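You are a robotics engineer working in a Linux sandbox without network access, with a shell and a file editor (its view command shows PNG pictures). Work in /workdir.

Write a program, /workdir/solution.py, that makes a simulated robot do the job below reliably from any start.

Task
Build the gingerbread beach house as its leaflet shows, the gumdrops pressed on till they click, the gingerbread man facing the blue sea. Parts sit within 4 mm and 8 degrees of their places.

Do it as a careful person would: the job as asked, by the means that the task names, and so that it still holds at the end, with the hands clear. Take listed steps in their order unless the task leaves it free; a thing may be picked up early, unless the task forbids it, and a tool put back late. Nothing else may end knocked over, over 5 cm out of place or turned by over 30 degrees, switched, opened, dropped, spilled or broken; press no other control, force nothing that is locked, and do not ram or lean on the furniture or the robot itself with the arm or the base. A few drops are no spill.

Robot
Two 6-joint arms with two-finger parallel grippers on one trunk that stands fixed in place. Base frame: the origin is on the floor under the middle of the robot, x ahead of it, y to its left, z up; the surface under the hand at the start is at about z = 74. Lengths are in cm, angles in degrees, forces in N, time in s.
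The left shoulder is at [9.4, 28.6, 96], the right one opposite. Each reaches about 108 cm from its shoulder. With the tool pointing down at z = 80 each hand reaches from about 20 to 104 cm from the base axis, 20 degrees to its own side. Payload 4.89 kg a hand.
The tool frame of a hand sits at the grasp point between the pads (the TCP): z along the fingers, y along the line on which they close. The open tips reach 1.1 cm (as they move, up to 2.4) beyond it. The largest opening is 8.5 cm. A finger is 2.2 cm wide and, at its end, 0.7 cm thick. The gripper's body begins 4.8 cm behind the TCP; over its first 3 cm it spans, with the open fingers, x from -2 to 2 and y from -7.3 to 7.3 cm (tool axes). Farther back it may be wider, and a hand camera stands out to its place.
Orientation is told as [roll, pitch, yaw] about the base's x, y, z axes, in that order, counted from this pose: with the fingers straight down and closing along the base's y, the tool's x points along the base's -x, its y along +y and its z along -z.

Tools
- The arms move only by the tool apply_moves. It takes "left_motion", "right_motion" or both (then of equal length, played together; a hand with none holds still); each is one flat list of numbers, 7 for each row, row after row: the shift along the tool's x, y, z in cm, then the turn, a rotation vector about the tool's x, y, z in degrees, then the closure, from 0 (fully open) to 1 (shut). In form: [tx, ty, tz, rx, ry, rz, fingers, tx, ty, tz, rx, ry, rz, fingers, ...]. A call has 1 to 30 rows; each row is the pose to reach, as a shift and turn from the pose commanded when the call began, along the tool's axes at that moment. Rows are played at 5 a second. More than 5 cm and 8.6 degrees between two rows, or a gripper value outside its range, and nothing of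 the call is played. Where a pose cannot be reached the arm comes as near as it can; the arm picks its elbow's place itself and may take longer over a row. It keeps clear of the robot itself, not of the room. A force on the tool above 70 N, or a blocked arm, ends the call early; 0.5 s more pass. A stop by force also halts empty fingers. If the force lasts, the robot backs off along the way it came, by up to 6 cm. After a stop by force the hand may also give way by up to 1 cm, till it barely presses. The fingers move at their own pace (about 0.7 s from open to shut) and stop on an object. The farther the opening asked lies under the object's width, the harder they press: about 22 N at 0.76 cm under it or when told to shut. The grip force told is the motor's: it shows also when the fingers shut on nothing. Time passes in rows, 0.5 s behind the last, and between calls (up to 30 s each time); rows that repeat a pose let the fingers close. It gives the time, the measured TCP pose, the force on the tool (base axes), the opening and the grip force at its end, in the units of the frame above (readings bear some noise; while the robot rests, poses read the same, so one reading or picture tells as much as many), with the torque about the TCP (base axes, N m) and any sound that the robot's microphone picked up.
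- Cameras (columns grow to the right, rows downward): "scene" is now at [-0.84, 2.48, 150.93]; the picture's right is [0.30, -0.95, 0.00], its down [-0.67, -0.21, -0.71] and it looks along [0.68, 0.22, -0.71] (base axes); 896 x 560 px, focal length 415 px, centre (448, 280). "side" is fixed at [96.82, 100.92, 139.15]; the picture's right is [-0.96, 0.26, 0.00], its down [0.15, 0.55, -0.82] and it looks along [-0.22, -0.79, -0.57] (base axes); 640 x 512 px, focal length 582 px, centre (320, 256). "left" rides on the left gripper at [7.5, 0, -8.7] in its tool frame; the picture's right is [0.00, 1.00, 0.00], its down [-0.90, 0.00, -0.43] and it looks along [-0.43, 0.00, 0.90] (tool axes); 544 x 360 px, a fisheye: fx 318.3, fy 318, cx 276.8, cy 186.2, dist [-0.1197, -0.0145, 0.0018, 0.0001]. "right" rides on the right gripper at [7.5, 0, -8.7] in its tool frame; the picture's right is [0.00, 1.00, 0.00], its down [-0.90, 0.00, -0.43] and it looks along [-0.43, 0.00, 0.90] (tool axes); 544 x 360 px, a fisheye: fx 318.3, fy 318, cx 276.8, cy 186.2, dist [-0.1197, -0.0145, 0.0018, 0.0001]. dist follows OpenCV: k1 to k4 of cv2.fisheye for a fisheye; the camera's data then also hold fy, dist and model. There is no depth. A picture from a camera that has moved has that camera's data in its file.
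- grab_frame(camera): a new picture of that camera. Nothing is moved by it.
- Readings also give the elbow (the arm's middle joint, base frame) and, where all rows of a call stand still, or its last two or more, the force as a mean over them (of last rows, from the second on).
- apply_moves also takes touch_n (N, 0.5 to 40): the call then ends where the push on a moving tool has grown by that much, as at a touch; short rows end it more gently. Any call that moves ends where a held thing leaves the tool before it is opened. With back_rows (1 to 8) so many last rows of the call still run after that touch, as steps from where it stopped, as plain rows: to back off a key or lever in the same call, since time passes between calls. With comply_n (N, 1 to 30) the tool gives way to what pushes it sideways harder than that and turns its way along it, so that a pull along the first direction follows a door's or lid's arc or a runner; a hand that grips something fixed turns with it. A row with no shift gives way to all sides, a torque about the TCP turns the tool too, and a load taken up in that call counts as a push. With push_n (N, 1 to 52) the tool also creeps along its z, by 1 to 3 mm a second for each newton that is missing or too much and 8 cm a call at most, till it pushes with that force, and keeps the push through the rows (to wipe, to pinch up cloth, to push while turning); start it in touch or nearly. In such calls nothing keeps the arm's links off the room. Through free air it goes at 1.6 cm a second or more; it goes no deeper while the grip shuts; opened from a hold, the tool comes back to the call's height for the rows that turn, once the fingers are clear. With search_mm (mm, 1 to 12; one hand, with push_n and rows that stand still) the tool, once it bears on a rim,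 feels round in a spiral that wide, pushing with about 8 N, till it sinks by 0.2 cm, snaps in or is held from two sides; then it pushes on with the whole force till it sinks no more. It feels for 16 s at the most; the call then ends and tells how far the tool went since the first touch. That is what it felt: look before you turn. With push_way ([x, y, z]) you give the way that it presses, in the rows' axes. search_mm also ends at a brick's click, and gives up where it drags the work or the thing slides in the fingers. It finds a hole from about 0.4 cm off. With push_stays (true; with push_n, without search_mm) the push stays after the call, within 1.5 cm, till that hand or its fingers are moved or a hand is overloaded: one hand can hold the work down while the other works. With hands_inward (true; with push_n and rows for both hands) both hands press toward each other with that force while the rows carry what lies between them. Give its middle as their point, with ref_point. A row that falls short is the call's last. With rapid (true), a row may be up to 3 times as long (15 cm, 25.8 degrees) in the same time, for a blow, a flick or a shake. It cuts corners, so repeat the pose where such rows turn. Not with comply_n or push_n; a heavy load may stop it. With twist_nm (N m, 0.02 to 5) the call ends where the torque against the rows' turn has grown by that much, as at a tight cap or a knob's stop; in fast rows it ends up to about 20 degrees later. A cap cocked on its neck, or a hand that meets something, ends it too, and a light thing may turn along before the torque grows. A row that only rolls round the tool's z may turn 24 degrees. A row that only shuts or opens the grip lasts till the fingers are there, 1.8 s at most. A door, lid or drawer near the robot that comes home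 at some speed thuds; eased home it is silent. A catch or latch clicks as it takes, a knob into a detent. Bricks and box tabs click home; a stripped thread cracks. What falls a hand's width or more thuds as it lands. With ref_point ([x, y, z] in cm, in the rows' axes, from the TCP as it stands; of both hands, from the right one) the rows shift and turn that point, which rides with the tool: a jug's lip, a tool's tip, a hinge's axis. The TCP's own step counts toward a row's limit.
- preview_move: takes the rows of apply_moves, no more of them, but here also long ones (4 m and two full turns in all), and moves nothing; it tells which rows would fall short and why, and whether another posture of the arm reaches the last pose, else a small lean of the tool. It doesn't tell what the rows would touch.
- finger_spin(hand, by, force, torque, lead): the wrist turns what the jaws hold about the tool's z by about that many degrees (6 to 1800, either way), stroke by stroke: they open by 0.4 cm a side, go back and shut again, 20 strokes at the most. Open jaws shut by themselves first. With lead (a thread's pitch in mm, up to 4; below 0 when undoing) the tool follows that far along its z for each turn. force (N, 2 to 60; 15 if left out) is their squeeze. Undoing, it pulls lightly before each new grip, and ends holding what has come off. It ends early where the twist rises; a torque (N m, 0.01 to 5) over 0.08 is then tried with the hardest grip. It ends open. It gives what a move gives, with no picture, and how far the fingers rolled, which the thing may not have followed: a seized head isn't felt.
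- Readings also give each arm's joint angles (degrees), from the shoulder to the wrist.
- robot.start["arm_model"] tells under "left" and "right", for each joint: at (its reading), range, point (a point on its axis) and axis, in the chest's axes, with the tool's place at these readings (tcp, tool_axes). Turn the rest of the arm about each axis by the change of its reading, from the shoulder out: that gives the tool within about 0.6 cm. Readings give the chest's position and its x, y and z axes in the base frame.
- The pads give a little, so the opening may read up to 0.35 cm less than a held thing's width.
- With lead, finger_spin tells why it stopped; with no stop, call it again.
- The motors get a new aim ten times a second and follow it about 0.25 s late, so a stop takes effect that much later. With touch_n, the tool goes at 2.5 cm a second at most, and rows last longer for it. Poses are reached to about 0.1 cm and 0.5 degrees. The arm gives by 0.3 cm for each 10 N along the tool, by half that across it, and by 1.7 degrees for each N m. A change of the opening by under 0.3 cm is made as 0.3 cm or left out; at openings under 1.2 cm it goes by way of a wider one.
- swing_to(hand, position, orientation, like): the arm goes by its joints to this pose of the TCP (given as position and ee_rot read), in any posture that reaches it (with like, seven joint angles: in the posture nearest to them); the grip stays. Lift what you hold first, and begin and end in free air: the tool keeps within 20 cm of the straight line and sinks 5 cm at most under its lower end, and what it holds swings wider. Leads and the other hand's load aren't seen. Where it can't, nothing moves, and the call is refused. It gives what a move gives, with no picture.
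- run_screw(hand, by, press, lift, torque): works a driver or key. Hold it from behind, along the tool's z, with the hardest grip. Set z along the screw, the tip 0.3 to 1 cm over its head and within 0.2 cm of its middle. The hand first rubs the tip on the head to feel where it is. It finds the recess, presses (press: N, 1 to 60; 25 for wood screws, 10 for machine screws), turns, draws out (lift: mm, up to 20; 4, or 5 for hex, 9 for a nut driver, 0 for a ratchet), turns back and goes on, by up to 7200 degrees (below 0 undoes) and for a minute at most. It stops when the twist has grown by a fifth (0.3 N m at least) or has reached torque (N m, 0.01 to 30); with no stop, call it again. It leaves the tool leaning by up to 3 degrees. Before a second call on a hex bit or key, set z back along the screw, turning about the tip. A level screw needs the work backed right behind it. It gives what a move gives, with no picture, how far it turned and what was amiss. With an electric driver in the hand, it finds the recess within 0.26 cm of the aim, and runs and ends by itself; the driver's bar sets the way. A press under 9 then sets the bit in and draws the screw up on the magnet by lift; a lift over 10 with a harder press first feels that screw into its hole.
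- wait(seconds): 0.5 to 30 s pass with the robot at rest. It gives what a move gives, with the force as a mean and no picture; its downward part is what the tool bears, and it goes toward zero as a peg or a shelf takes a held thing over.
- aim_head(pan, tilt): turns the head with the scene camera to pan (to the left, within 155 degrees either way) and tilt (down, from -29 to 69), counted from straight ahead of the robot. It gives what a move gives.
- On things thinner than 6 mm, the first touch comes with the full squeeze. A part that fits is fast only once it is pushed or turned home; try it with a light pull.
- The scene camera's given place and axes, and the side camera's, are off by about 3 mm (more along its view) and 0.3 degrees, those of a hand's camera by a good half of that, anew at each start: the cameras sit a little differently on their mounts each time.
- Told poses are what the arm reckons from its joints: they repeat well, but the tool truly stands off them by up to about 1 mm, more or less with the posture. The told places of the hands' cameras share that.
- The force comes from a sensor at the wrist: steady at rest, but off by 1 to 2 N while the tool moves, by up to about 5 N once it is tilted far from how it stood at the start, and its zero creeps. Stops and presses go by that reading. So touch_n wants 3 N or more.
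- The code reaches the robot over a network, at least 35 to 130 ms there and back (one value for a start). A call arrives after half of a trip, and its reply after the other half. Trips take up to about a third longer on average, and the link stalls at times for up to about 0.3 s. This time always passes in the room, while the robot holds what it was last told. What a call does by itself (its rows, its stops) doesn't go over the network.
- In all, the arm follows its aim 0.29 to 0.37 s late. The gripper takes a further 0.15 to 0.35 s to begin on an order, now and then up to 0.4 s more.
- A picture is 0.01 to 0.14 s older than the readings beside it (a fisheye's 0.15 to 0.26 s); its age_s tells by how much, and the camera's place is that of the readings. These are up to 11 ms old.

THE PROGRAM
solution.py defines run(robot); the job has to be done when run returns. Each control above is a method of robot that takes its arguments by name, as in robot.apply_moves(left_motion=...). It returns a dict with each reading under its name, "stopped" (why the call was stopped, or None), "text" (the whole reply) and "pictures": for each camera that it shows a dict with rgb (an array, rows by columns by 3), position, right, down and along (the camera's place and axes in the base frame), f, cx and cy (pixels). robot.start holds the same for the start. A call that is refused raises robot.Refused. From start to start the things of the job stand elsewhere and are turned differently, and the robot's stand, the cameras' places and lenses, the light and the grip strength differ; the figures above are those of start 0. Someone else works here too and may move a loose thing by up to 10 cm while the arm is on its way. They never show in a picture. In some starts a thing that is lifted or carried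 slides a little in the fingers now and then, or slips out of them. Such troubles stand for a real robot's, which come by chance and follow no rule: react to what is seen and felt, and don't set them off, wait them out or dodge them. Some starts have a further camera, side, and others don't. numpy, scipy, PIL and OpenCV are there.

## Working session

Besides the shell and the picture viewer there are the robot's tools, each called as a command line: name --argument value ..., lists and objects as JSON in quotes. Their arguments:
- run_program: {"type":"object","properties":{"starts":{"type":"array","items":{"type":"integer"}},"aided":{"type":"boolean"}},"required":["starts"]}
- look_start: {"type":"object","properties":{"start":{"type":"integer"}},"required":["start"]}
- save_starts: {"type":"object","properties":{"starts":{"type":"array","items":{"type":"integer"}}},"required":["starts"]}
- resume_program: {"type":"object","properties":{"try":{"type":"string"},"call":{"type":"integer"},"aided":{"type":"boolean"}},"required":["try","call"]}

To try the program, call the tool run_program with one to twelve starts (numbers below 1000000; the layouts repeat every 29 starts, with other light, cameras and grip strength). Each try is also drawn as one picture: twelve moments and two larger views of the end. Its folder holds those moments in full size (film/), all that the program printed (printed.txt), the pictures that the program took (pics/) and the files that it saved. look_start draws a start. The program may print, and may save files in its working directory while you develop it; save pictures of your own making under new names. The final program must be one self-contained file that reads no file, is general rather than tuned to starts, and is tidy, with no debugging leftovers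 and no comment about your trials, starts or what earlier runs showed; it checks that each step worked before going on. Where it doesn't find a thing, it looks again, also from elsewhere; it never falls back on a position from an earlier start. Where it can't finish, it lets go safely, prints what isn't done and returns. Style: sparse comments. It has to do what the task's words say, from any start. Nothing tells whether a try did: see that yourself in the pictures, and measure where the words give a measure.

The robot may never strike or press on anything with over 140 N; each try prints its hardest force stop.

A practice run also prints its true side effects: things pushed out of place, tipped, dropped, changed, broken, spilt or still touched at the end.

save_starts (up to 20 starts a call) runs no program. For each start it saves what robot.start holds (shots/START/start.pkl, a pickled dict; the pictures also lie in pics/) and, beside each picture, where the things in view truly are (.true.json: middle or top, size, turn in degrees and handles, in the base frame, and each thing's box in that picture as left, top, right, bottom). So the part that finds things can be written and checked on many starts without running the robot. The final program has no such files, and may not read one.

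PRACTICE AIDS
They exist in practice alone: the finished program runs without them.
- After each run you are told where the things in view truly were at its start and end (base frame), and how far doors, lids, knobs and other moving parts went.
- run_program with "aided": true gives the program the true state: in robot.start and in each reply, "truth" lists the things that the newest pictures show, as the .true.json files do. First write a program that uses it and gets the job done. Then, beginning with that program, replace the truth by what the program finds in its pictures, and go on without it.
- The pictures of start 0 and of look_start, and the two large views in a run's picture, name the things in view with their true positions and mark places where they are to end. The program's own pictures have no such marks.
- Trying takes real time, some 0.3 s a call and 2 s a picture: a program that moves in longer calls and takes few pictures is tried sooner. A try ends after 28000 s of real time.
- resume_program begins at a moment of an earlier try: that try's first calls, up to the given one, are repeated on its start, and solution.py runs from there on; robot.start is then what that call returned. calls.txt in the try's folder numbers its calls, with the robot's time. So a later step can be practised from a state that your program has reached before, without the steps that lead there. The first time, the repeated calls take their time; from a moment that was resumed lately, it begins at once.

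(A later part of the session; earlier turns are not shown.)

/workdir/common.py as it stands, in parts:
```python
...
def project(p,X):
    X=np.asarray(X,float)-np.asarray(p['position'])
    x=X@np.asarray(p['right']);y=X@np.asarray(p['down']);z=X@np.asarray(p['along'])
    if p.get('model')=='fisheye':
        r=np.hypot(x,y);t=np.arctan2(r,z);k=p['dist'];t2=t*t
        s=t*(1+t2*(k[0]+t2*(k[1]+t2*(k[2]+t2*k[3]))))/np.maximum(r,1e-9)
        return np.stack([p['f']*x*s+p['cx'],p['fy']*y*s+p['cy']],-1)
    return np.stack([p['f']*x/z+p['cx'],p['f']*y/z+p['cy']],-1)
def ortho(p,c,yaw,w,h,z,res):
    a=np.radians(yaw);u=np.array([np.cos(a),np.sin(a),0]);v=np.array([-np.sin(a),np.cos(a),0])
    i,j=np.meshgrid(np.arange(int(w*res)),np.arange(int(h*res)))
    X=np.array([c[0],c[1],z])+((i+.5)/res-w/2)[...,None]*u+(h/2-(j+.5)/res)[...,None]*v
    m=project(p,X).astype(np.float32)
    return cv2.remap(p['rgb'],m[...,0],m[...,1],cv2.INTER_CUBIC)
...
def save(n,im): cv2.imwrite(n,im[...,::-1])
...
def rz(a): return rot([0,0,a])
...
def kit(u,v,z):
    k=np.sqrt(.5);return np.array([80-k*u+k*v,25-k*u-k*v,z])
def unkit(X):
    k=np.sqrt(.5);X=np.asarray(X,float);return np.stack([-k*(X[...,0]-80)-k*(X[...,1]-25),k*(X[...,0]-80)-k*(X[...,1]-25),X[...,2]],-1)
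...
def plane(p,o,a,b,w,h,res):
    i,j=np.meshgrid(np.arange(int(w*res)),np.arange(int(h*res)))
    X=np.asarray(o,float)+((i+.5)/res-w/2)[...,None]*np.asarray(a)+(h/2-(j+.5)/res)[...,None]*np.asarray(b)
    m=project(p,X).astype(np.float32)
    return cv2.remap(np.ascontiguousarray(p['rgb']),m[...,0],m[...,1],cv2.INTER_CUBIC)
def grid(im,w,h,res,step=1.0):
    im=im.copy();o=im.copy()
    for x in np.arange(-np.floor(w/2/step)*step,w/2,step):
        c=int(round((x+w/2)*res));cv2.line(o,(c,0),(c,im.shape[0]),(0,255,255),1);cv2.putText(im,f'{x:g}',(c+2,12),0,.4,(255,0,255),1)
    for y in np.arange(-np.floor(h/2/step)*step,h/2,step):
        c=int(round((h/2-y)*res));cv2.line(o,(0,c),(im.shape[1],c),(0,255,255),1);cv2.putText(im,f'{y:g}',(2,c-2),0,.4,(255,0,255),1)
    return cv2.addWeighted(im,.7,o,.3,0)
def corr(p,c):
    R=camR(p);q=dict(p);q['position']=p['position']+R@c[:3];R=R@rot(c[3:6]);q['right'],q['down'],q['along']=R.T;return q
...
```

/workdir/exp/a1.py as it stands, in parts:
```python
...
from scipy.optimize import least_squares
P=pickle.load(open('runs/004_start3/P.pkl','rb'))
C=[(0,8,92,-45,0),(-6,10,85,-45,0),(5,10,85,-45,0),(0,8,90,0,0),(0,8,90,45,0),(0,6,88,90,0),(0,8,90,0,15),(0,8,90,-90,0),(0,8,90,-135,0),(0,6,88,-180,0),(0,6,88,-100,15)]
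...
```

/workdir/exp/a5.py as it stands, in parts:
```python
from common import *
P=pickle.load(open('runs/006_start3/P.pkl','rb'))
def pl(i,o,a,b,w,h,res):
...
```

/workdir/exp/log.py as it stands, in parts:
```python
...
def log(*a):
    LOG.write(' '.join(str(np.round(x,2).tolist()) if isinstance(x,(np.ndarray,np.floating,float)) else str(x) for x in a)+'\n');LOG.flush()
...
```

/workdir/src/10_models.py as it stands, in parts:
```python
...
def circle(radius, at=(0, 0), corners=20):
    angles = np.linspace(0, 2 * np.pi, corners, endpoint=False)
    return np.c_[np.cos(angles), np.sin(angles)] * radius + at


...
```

```bash
cd /workdir && cat >> common.py <<'EOF'
def load(run,cam='left',skip=True):
    out=[]
    for f in sorted(glob.glob(f'{run}/pics/*_{cam}.json')):
        if skip and f.split('/')[-1].startswith('000_'): continue
        p={k:(np.array(v) if isinstance(v,list) else v) for k,v in json.load(open(f)).items()}
        p['rgb']=cv2.imread(f[:-5]+'.png')[...,::-1].copy();p['file']=f;out.append(p)
    return out
def tile(ims,n):
    ims=list(ims);ims+=[np.zeros_like(ims[0])]*(-len(ims)%n)
    return np.vstack([np.hstack(ims[i:i+n]) for i in range(0,len(ims),n)])
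EOF
python3 -c "
from common import *
ims=[]
for s in range(116,128):
    P=load(f'runs/008_start{s}')[:20]
    c=kit(-1,0,0)+[0,7.07*(s==122),0]
    O=np.array([ortho(p,c,-135,84,46,75.6,6.5) for p in P]).astype(float)
    O[O.sum(-1)<60]=np.nan
    ims.append(np.nan_to_num(np.nanmedian(O,0)).astype(np.uint8))
save('v/m.png',tile(ims,3))
" 2>/dev/null
```

```text
(no output)
```

View /workdir/v/m.png

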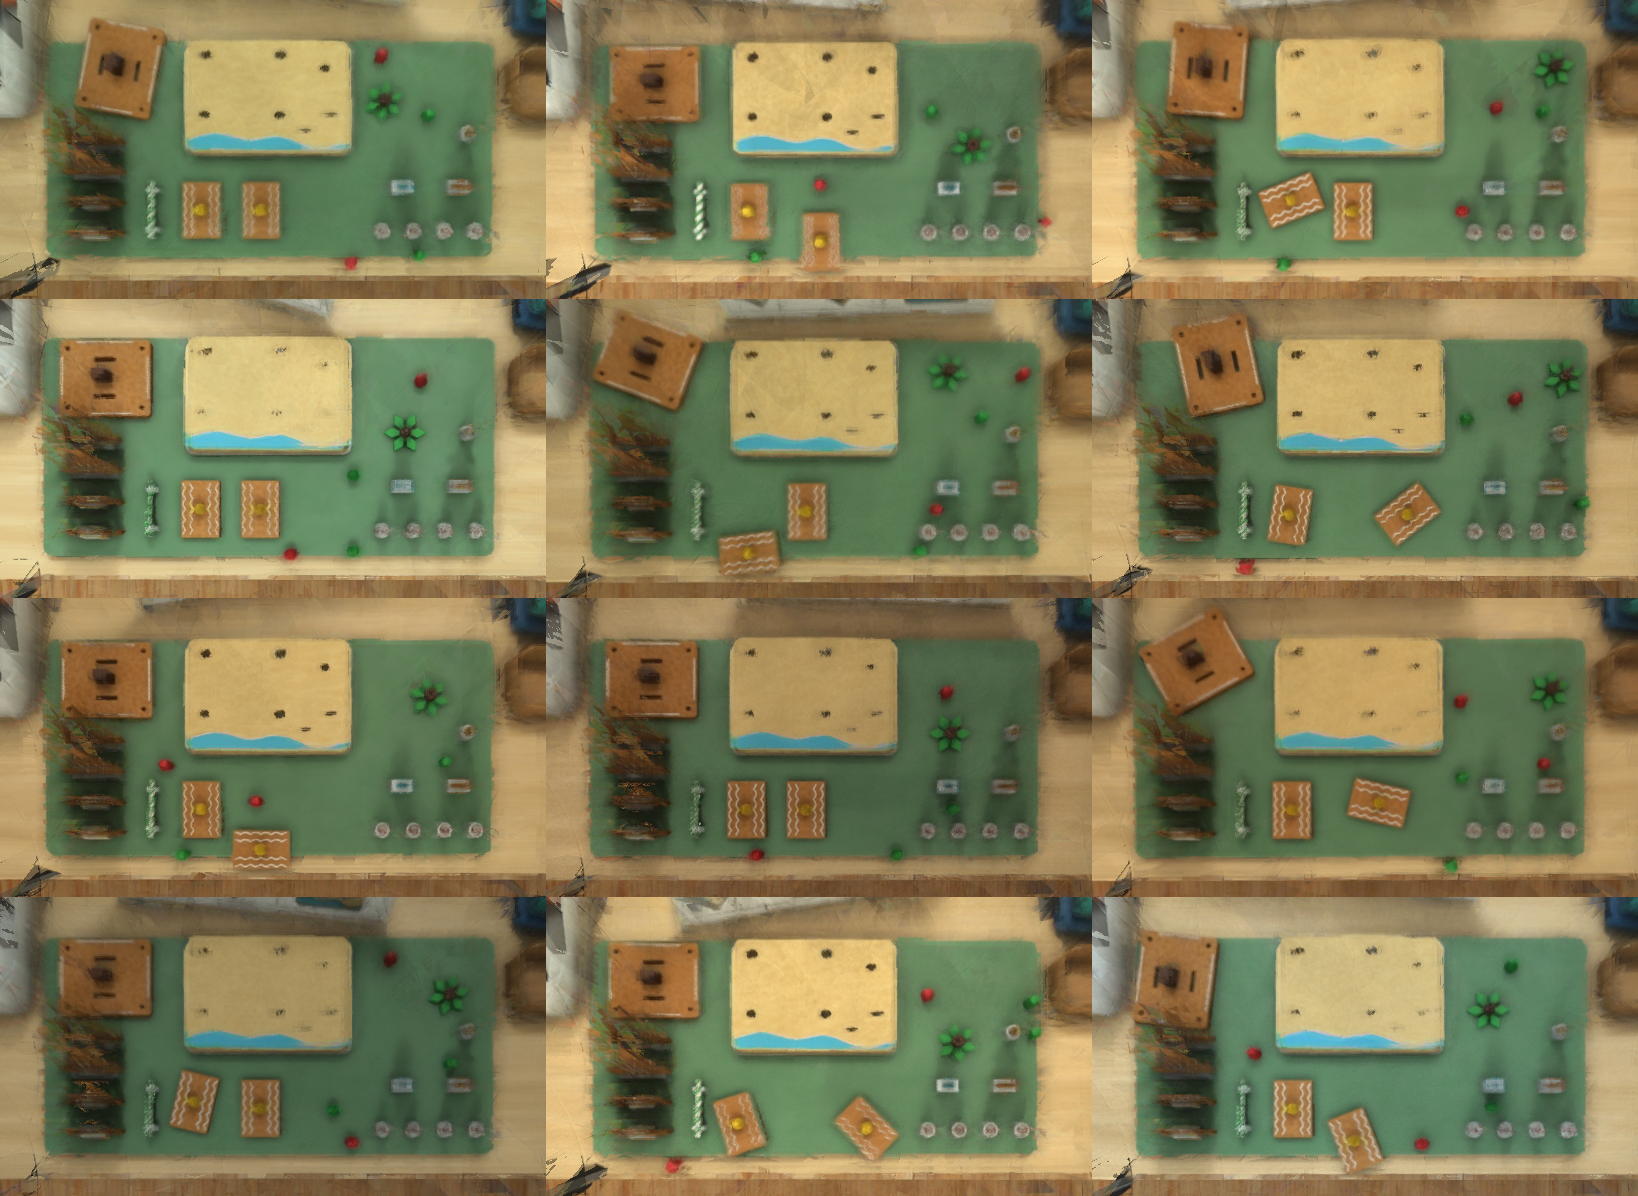

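```bash
cd /workdir && cat > exp/col.py <<'EOF'
import sys;sys.path.insert(0,'.')
from common import *
import common as cm
def truth(s):
    T={}
    for f in glob.glob(f'shots/{s%29}/pics/*.true.json'):
        for t in json.load(open(f))['things']: T[(t['name'],tuple(t['centre']))]=t
    return list(T.values())
def samp(p,X):
    m=project(p,X);ok=(m[:,0]>30)&(m[:,0]<514)&(m[:,1]>5)&(m[:,1]<225)&((X-p['position'])@p['along']>0)&(np.linalg.norm(X-p['position'],axis=1)<36)
    m=np.round(m[ok]).astype(int);return p['rgb'][m[:,1],m[:,0]].astype(float)
S={}
rng=np.random.default_rng(0)
for s in range(116,128):
    P=load(f'runs/008_start{s}');o=np.array([0,7.07*(s==122),0])
    def box(c,d,yaw=-135,n=60): return np.array(c)+(rng.uniform(-1,1,(n,3))*d)@cm.rz(yaw).T
    T=truth(s);g=lambda n:[t for t in T if n in t['name']]
    D={'sand':box(kit(-4,9,76.6)+o,[4,3,0]),'sea':box(kit(-9,1.7,76.6)+o,[2,.5,0]),'mat':np.r_[box(kit(12,-2,74.9)+o,[1,1,0]),box(kit(-19,12,74.9)+o,[1,1,0]),box(kit(-15,-2,74.9)+o,[3,1,0]),box(kit(27,-10,74.9)+o,[4,1,0])],
       'table':np.r_[box(kit(-20,-19,74)+o,[10,1,0]),box(kit(37,-10,74)+o,[1,4,0])],
       'deck':np.concatenate([box([*t['centre'][:2],75.6],[5,1.5,0],t['yaw']) for t in g('deck')]),
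       'handle':np.concatenate([box([*t['centre'][:2],76.6],[.8,.3,0.1],t['yaw']) for t in g('deck')]),
       'knob':np.concatenate([box([*t['centre'][:2],76.2],[.3,.3,0.2],t['yaw']) for t in g('roof')]),
       'gable':np.concatenate([box(t['centre'],[2.3,.1,2],t['yaw']) for t in g('gable')+g('wall')]),
       'man':np.concatenate([box(t['centre'],[.5,.1,1.5],t['yaw']) for t in g('bread man')]),
       'surf':np.concatenate([box(t['centre'],[.6,.1,1.5],t['yaw']) for t in g('surf')]),
       'stilt':np.concatenate([box(t['centre'],[.3,.3,1.2],t['yaw']) for t in g('stilt')]),
       'trunk':np.concatenate([box(t['centre'],[.2,.2,4],t['yaw']) for t in g('trunk')]),
       'ridge':np.concatenate([box(t['centre'],[.1,4,.1],t['yaw']) for t in g('ridge')]),
       'leaf':np.concatenate([box(np.array([*t['centre'][:2],75.3])+cm.rz(t['yaw']+60*k)@[1.9,0,0],[.3,.3,0],0,10) for t in g('palm top') for k in range(6)]),
       'hub':np.concatenate([box([*t['centre'][:2],76.],[.3,.3,0.1],t['yaw']) for t in g('palm top')]),
       'holder':np.concatenate([box(kit(u,-5.9,75.6)+o,[.1,.5,0.1]) for u in (17.4,20.1,26,28.9)]),
       }
    C={k:np.concatenate([samp(p,X) for p in P]) for k,X in D.items()}
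    ref=np.median(C['sand'],0);print(s,ref,np.median(C['mat'],0),[round(float(np.median(c[:,1]))) for c in [samp(p,D['sand']) for p in P] if len(c)>20])
    for k,c in C.items(): S.setdefault(k,[]).append((c+4)/(ref+4)*[224,194,124])
pickle.dump(S,open('exp/S.pkl','wb'))
EOF
python3 exp/col.py; python3 - <<'EOF'
import pickle,numpy as np,cv2
S=pickle.load(open('/workdir/exp/S.pkl','rb'));ims=[]
for k,v in S.items():
    c=np.concatenate(v);L=np.log(c);a=L[:,0]-L[:,1];b=L[:,1]-L[:,2];l=np.log(c.max(1)/224)
    im=np.zeros((260,400,3),np.uint8)+255
    for x in np.arange(-1.5,2.1,.5): cv2.line(im,(int((x+1.5)*60),0),(int((x+1.5)*60),259),(200,200,200) if x else (0,0,0))
    for y in np.arange(-1,3,.5): cv2.line(im,(0,int((2.8-y)*66)),(240,int((2.8-y)*66)),(200,200,200) if y else (0,0,0))
    for x in np.arange(-2.5,.6,.5): cv2.line(im,(int(250+(x+2.5)*50),0),(int(250+(x+2.5)*50),259),(200,200,200) if x else (0,0,0))
    i=np.random.default_rng(0).permutation(len(c))[:4000]
    for j in i:
        col=tuple(int(x) for x in np.clip(c[j],0,235))
        cv2.circle(im,(int((a[j]+1.5)*60),int((2.8-b[j])*66)),1,col,-1);cv2.circle(im,(int(250+(l[j]+2.5)*50),int((2.8-b[j])*66)),1,col,-1)
    cv2.putText(im,k,(5,15),0,.5,(0,0,0));ims.append(im)
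    print(k,np.round(np.percentile(np.c_[a,b,l],[10,50,90],axis=0).T,2).tolist())
cv2.imwrite('/workdir/v/m.png',np.vstack([np.hstack(ims[i:i+4]) for i in range(0,16,4)])[...,::-1])
EOF
```

```text
116 [207. 184. 115.] [ 89. 122.  85.] [180, 193, 175, 178, 174, 169, 191, 186, 188, 190, 181, 198, 194]
117 [239. 205. 130.] [103. 136.  97.] [206, 210, 168, 171, 197, 210, 203, 218, 206, 210, 212, 200, 207]
118 [232. 200. 125.] [100. 131.  90.] [198, 196, 195, 167, 200, 211, 201, 202, 208, 190, 216, 200, 203]
119 [230. 209. 139.] [ 99. 136.  99.] [212, 232, 206, 197, 216, 196, 210, 218, 210, 202, 213, 213, 203]
120 [207. 179. 109.] [ 85. 116.  79.] [158, 168, 180, 179, 180, 176, 191, 168, 184, 179, 184, 180, 180]
121 [214. 182. 114.] [ 97. 123.  86.] [180, 190, 176, 157, 178, 188, 180, 181, 196, 183, 180, 186, 183]
122 [213. 179. 111.] [ 87.  109.5  76. ] [175, 178, 169, 154, 184, 186, 176, 191, 185, 182, 190, 186, 160]
123 [189. 157.  99.] [ 77. 100.  70.] [159, 168, 148, 144, 148, 153, 159, 160, 160, 155, 172, 160, 164]
124 [199. 164.  99.] [ 84. 106.  72.] [159, 171, 166, 146, 166, 170, 168, 180, 163, 164, 159, 158, 155]
125 [175. 152.  99.] [71. 97. 71.] [153, 151, 144, 141, 155, 156, 157, 169, 158, 136, 144, 147, 156]
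126 [244. 209. 130.] [105. 137.  96.] [209, 213, 204, 181, 220, 211, 205, 208, 207, 225, 203, 202, 213]
127 [220. 199. 137.] [ 96. 136. 104.] [202, 212, 178, 179, 200, 208, 204, 195, 202, 197, 181, 184, 202]
sand [[0.13, 0.14, 0.16], [0.42, 0.45, 0.47], [-0.08, 0.0, 0.05]]
sea [[-0.74, -0.22, 0.14], [-0.1, 0.02, 0.44], [-0.23, -0.12, 0.0]]
mat [[-0.31, -0.28, -0.14], [0.31, 0.34, 0.37], [-0.85, -0.55, -0.42]]
table [[0.12, 0.14, 0.17], [0.3, 0.35, 0.38], [-0.19, -0.07, 0.01]]
deck [[0.35, 0.4, 0.44], [0.39, 0.64, 0.7], [-1.04, -0.4, -0.24]]
handle [[0.12, 0.23, 0.35], [0.1, 0.17, 0.26], [-1.03, -0.87, -0.69]]
knob [[0.16, 0.19, 0.23], [0.98, 1.2, 1.4], [-0.24, 0.01, 0.09]]
gable [[0.14, 0.39, 0.45], [0.22, 0.63, 0.75], [-1.04, -0.56, -0.26]]
man [[0.33, 0.39, 0.43], [0.57, 0.67, 0.75], [-0.7, -0.51, -0.3]]
surf [[-0.75, -0.4, -0.15], [-0.07, 0.02, 0.17], [-0.71, -0.5, -0.3]]
stilt [[-0.01, 0.03, 0.32], [0.1, 0.13, 0.18], [-0.64, -0.25, -0.05]]
trunk [[0.19, 0.23, 0.34], [0.46, 0.54, 0.71], [-1.11, -0.48, -0.23]]
ridge [[-0.55, -0.09, -0.01], [0.1, 0.17, 0.58], [-0.5, -0.09, 0.08]]
leaf [[-0.97, -0.84, -0.62], [0.59, 0.74, 0.82], [-0.67, -0.48, -0.36]]
hub [[0.18, 0.31, 0.59], [0.13, 0.24, 0.55], [-2.62, -1.31, -0.83]]
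holder [[-0.2, -0.05, 0.34], [0.05, 0.1, 0.53], [-0.81, -0.45, -0.12]]
```

View /workdir/v/m.png

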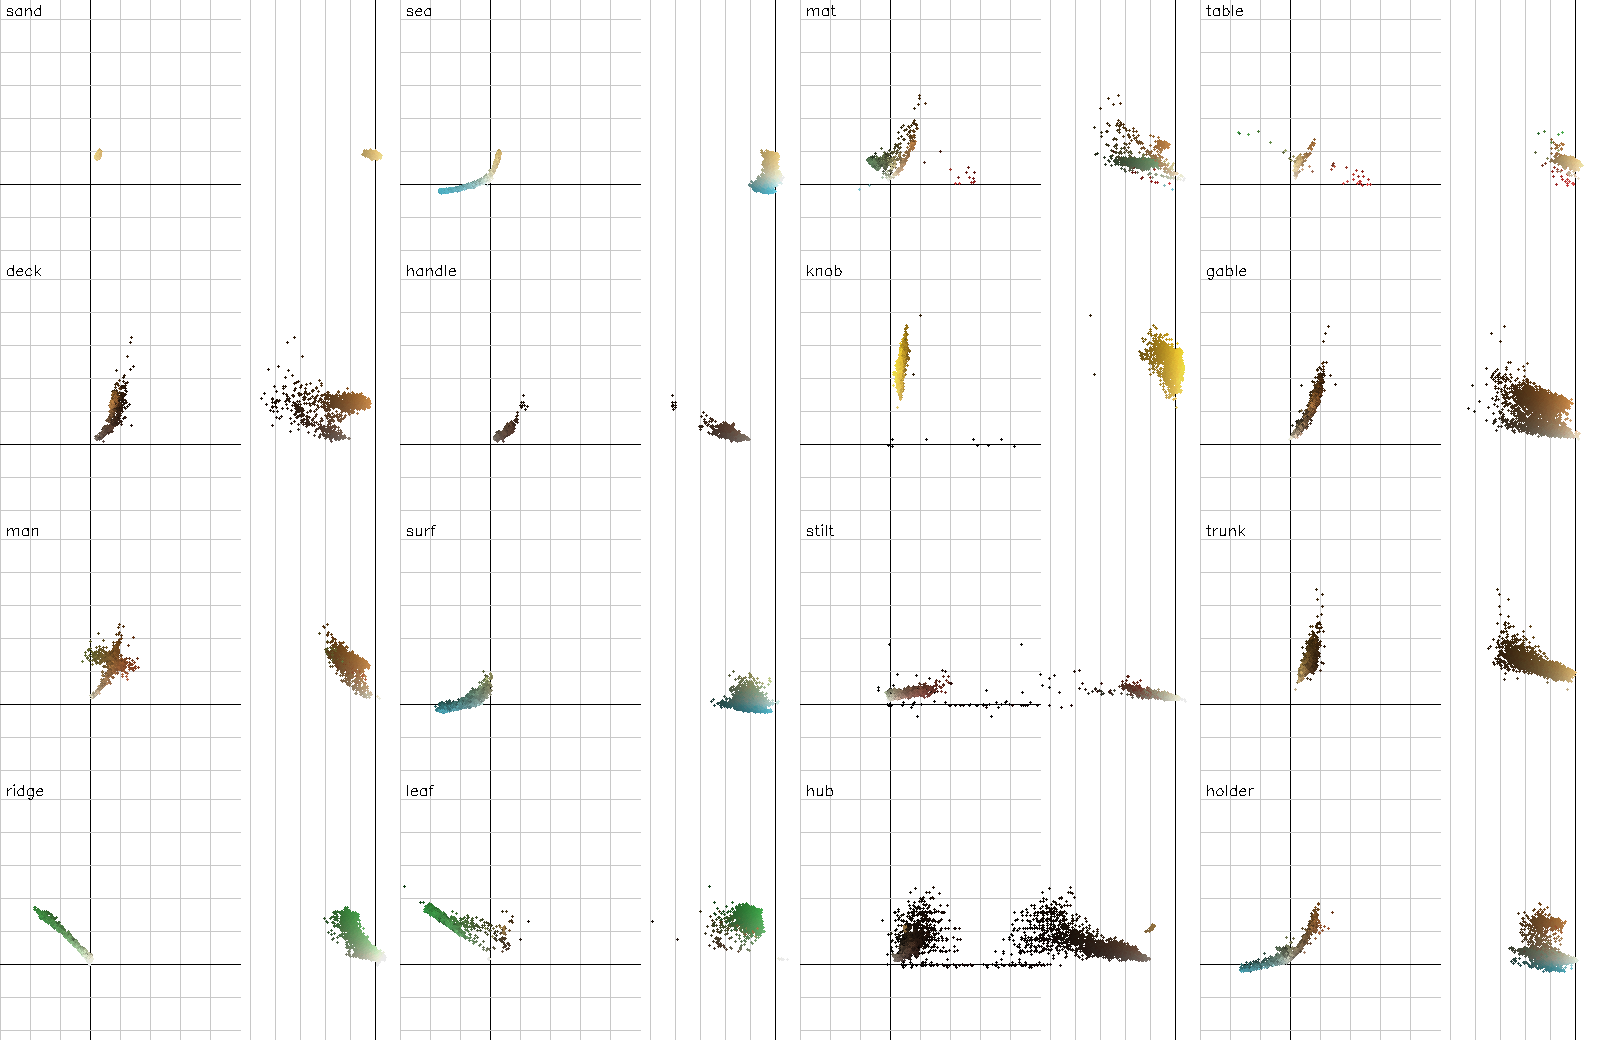

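```bash
cd /workdir && python3 - <<'EOF'
from common import *
P=pickle.load(open('runs/006_start3/P.pkl','rb'))
for i,p in enumerate(P): print(i,p[4],np.round(unkit(p[0]['position']),0).tolist(),end=' | ')
P4=pickle.load(open('runs/004_start3/P.pkl','rb'))
print()
for i,p in enumerate(P4[19:]): print(i+19,np.round(unkit(p[0]['position']),0).tolist(),end=' | ')
ims=[cv2.putText(cv2.resize(p[0]['rgb'],None,fx=.42,fy=.42),str(i),(3,14),0,.5,(255,0,255),2) for i,p in enumerate(P+P4[19:])]
save('v/m.png',tile(ims,8))
EOF
```

```text
0 cal [-0.0, 0.0, 101.0] | 1 cal [8.0, 8.0, 99.0] | 2 cal [5.0, 11.0, 97.0] | 3 cal [-5.0, 3.0, 99.0] | 4 cal [-8.0, 8.0, 99.0] | 5 g8.5 [45.0, -12.0, 105.0] | 6 g8.5 [30.0, -12.0, 113.0] | 7 g6 [45.0, -12.0, 105.0] | 8 g6 [30.0, -12.0, 113.0] | 9 g3 [45.0, -12.0, 105.0] | 10 g3 [30.0, -12.0, 113.0] | 11 g1.4 [45.0, -12.0, 105.0] | 12 g1.4 [30.0, -12.0, 113.0] | 13 g0 [45.0, -12.0, 105.0] | 14 g0 [30.0, -12.0, 113.0] | 15 gside [45.0, -12.0, 105.0] | 16 gside [45.0, -12.0, 105.0] | 17 gfront [45.0, -12.0, 105.0] | 18 stilt pre [16.0, -23.0, 91.0] | 19 stilt grip [16.0, -23.0, 86.0] | 20 stilt up [16.0, -23.0, 91.0] | 21 stilt show [45.0, -12.0, 105.0] | 22 stilt show [45.0, -12.0, 105.0] | 23 man pre [35.0, -6.0, 96.0] | 24 man grip [35.0, -6.0, 96.0] | 25 man up [35.0, -6.0, 96.0] | 26 man show [46.0, -10.0, 105.0] | 27 man show [46.0, -10.0, 105.0] | 28 surf pre [26.0, -6.0, 96.0] | 29 surf grip [26.0, -6.0, 91.0] | 30 surf up [26.0, -6.0, 96.0] | 31 surf show [46.0, -10.0, 105.0] | 32 gable pre [-18.0, -4.0, 96.0] | 33 gable grip [-18.0, -4.0, 91.0] | 34 gable up [-18.0, -4.0, 96.0] | 35 gable show [46.0, -10.0, 105.0] | 36 gable show [46.0, -10.0, 105.0] | 37 trunk pre [29.0, -5.0, 101.0] | 38 trunk grip [29.0, -5.0, 98.0] | 39 trunk up [29.0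, -5.0, 100.0] | 40 trunk show [46.0, -10.0, 105.0] | 41 top pre [19.0, -5.0, 92.0] | 42 top grip [19.0, -5.0, 87.0] | 43 top up [19.0, -5.0, 92.0] | 44 top show [46.0, -10.0, 105.0] | 
19 [-28.0, -31.0, 93.0] | 20 [-28.0, -31.0, 78.0] | 21 [-28.0, -19.0, 96.0] | 22 [-26.0, -15.0, 97.0] | 23 [-8.0, -8.0, 90.0] | 24 [-5.0, -10.0, 83.0] | 25 [-15.0, -20.0, 98.0] | 26 [-19.0, -17.0, 88.0] | 27 [-10.0, -17.0, 88.0] | 28 [-10.0, -20.0, 83.0] | 29 [-9.0, -4.0, 100.0] | 30 [-18.0, 1.0, 94.0] | 31 [-19.0, 2.0, 91.0] | 32 [-0.0, -8.0, 106.0] | 33 [20.0, -29.0, 93.0] | 34 [22.0, -31.0, 79.0] | 35 [22.0, -27.0, 98.0] | 36 [24.0, -19.0, 91.0] | 37 [18.0, -8.0, 104.0] | 38 [11.0, -1.0, 105.0] | 39 [14.0, 5.0, 105.0] | 40 [14.0, 6.0, 104.0] | 
```

View /workdir/v/m.png

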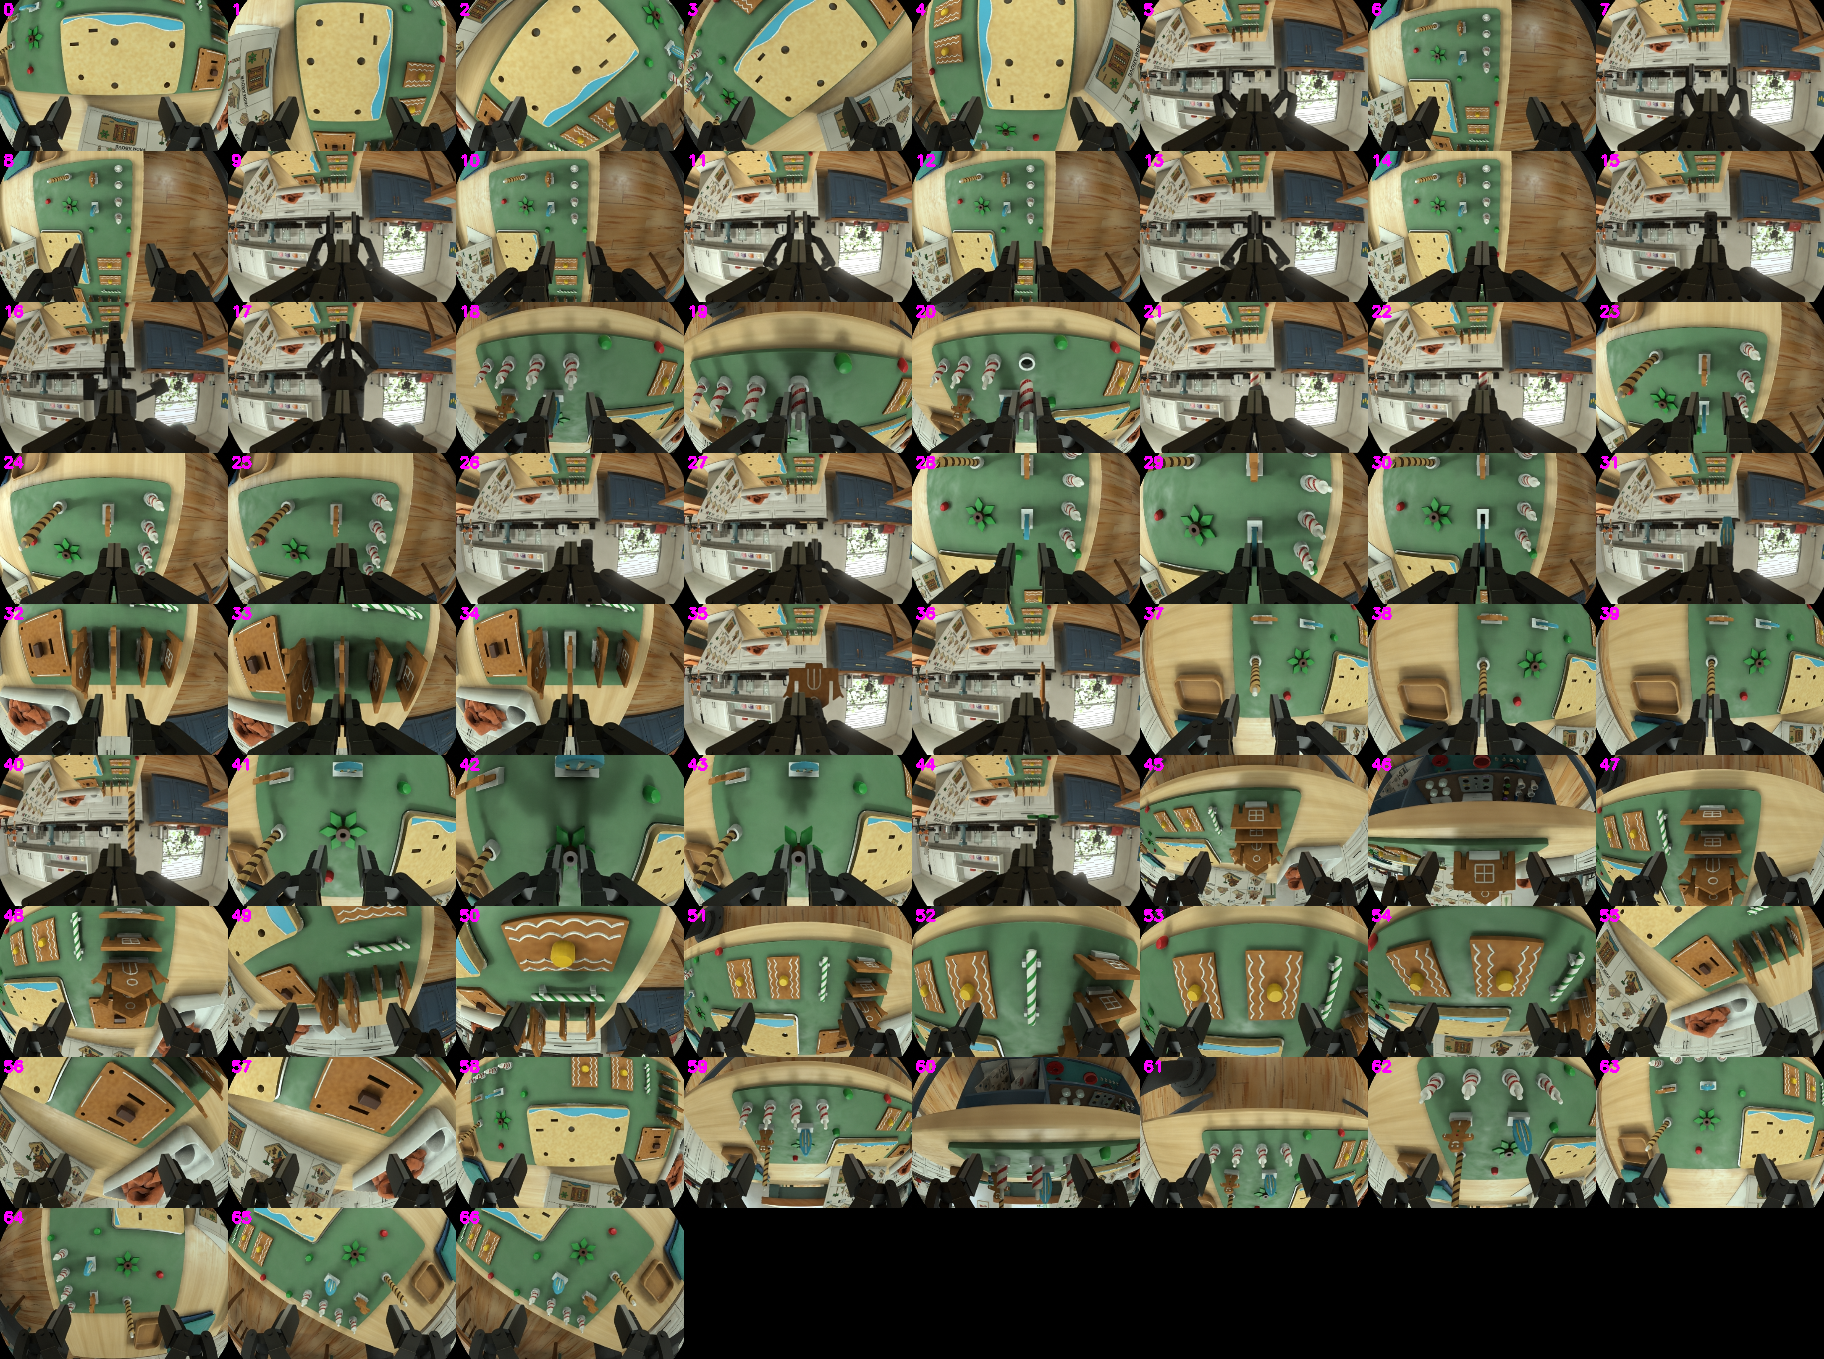

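```bash
cd /workdir && python3 - <<'EOF'
from common import *
P=pickle.load(open('runs/006_start3/P.pkl','rb'));P4=pickle.load(open('runs/004_start3/P.pkl','rb'));c=np.load('c004.npy')
g=lambda im:np.clip((im/255.)**.7*280,0,255).astype(np.uint8)
def pl(p,o,a,b,w=8,h=9,r=50): return grid(g(plane(corr(p,c),o,a,b,w,h,r)),w,h,r)
ims=[pl(P4[36][0],kit(27.44,-6.22,79),U,Z),pl(P4[36][0],kit(18.74,-6.2,79),U,Z),pl(P[31][0] if 0 else P4[33][0],kit(18.74,-6.2,79),U,Z),pl(P[41][0],[68,9.8,75.35],U,V)]
row1=np.hstack(ims)
ims=[pl(P4[22][0],kit(-28.25,-4.2,80),U,Z,14),pl(P4[19][0],kit(-28.25,-13.4,78),U,Z,10),pl(P4[34][0],kit(12,-16,76),U,Z,8)]
save('v/m.png',np.vstack([row1,np.hstack(ims)]))
EOF
```

```text
(no output)
```

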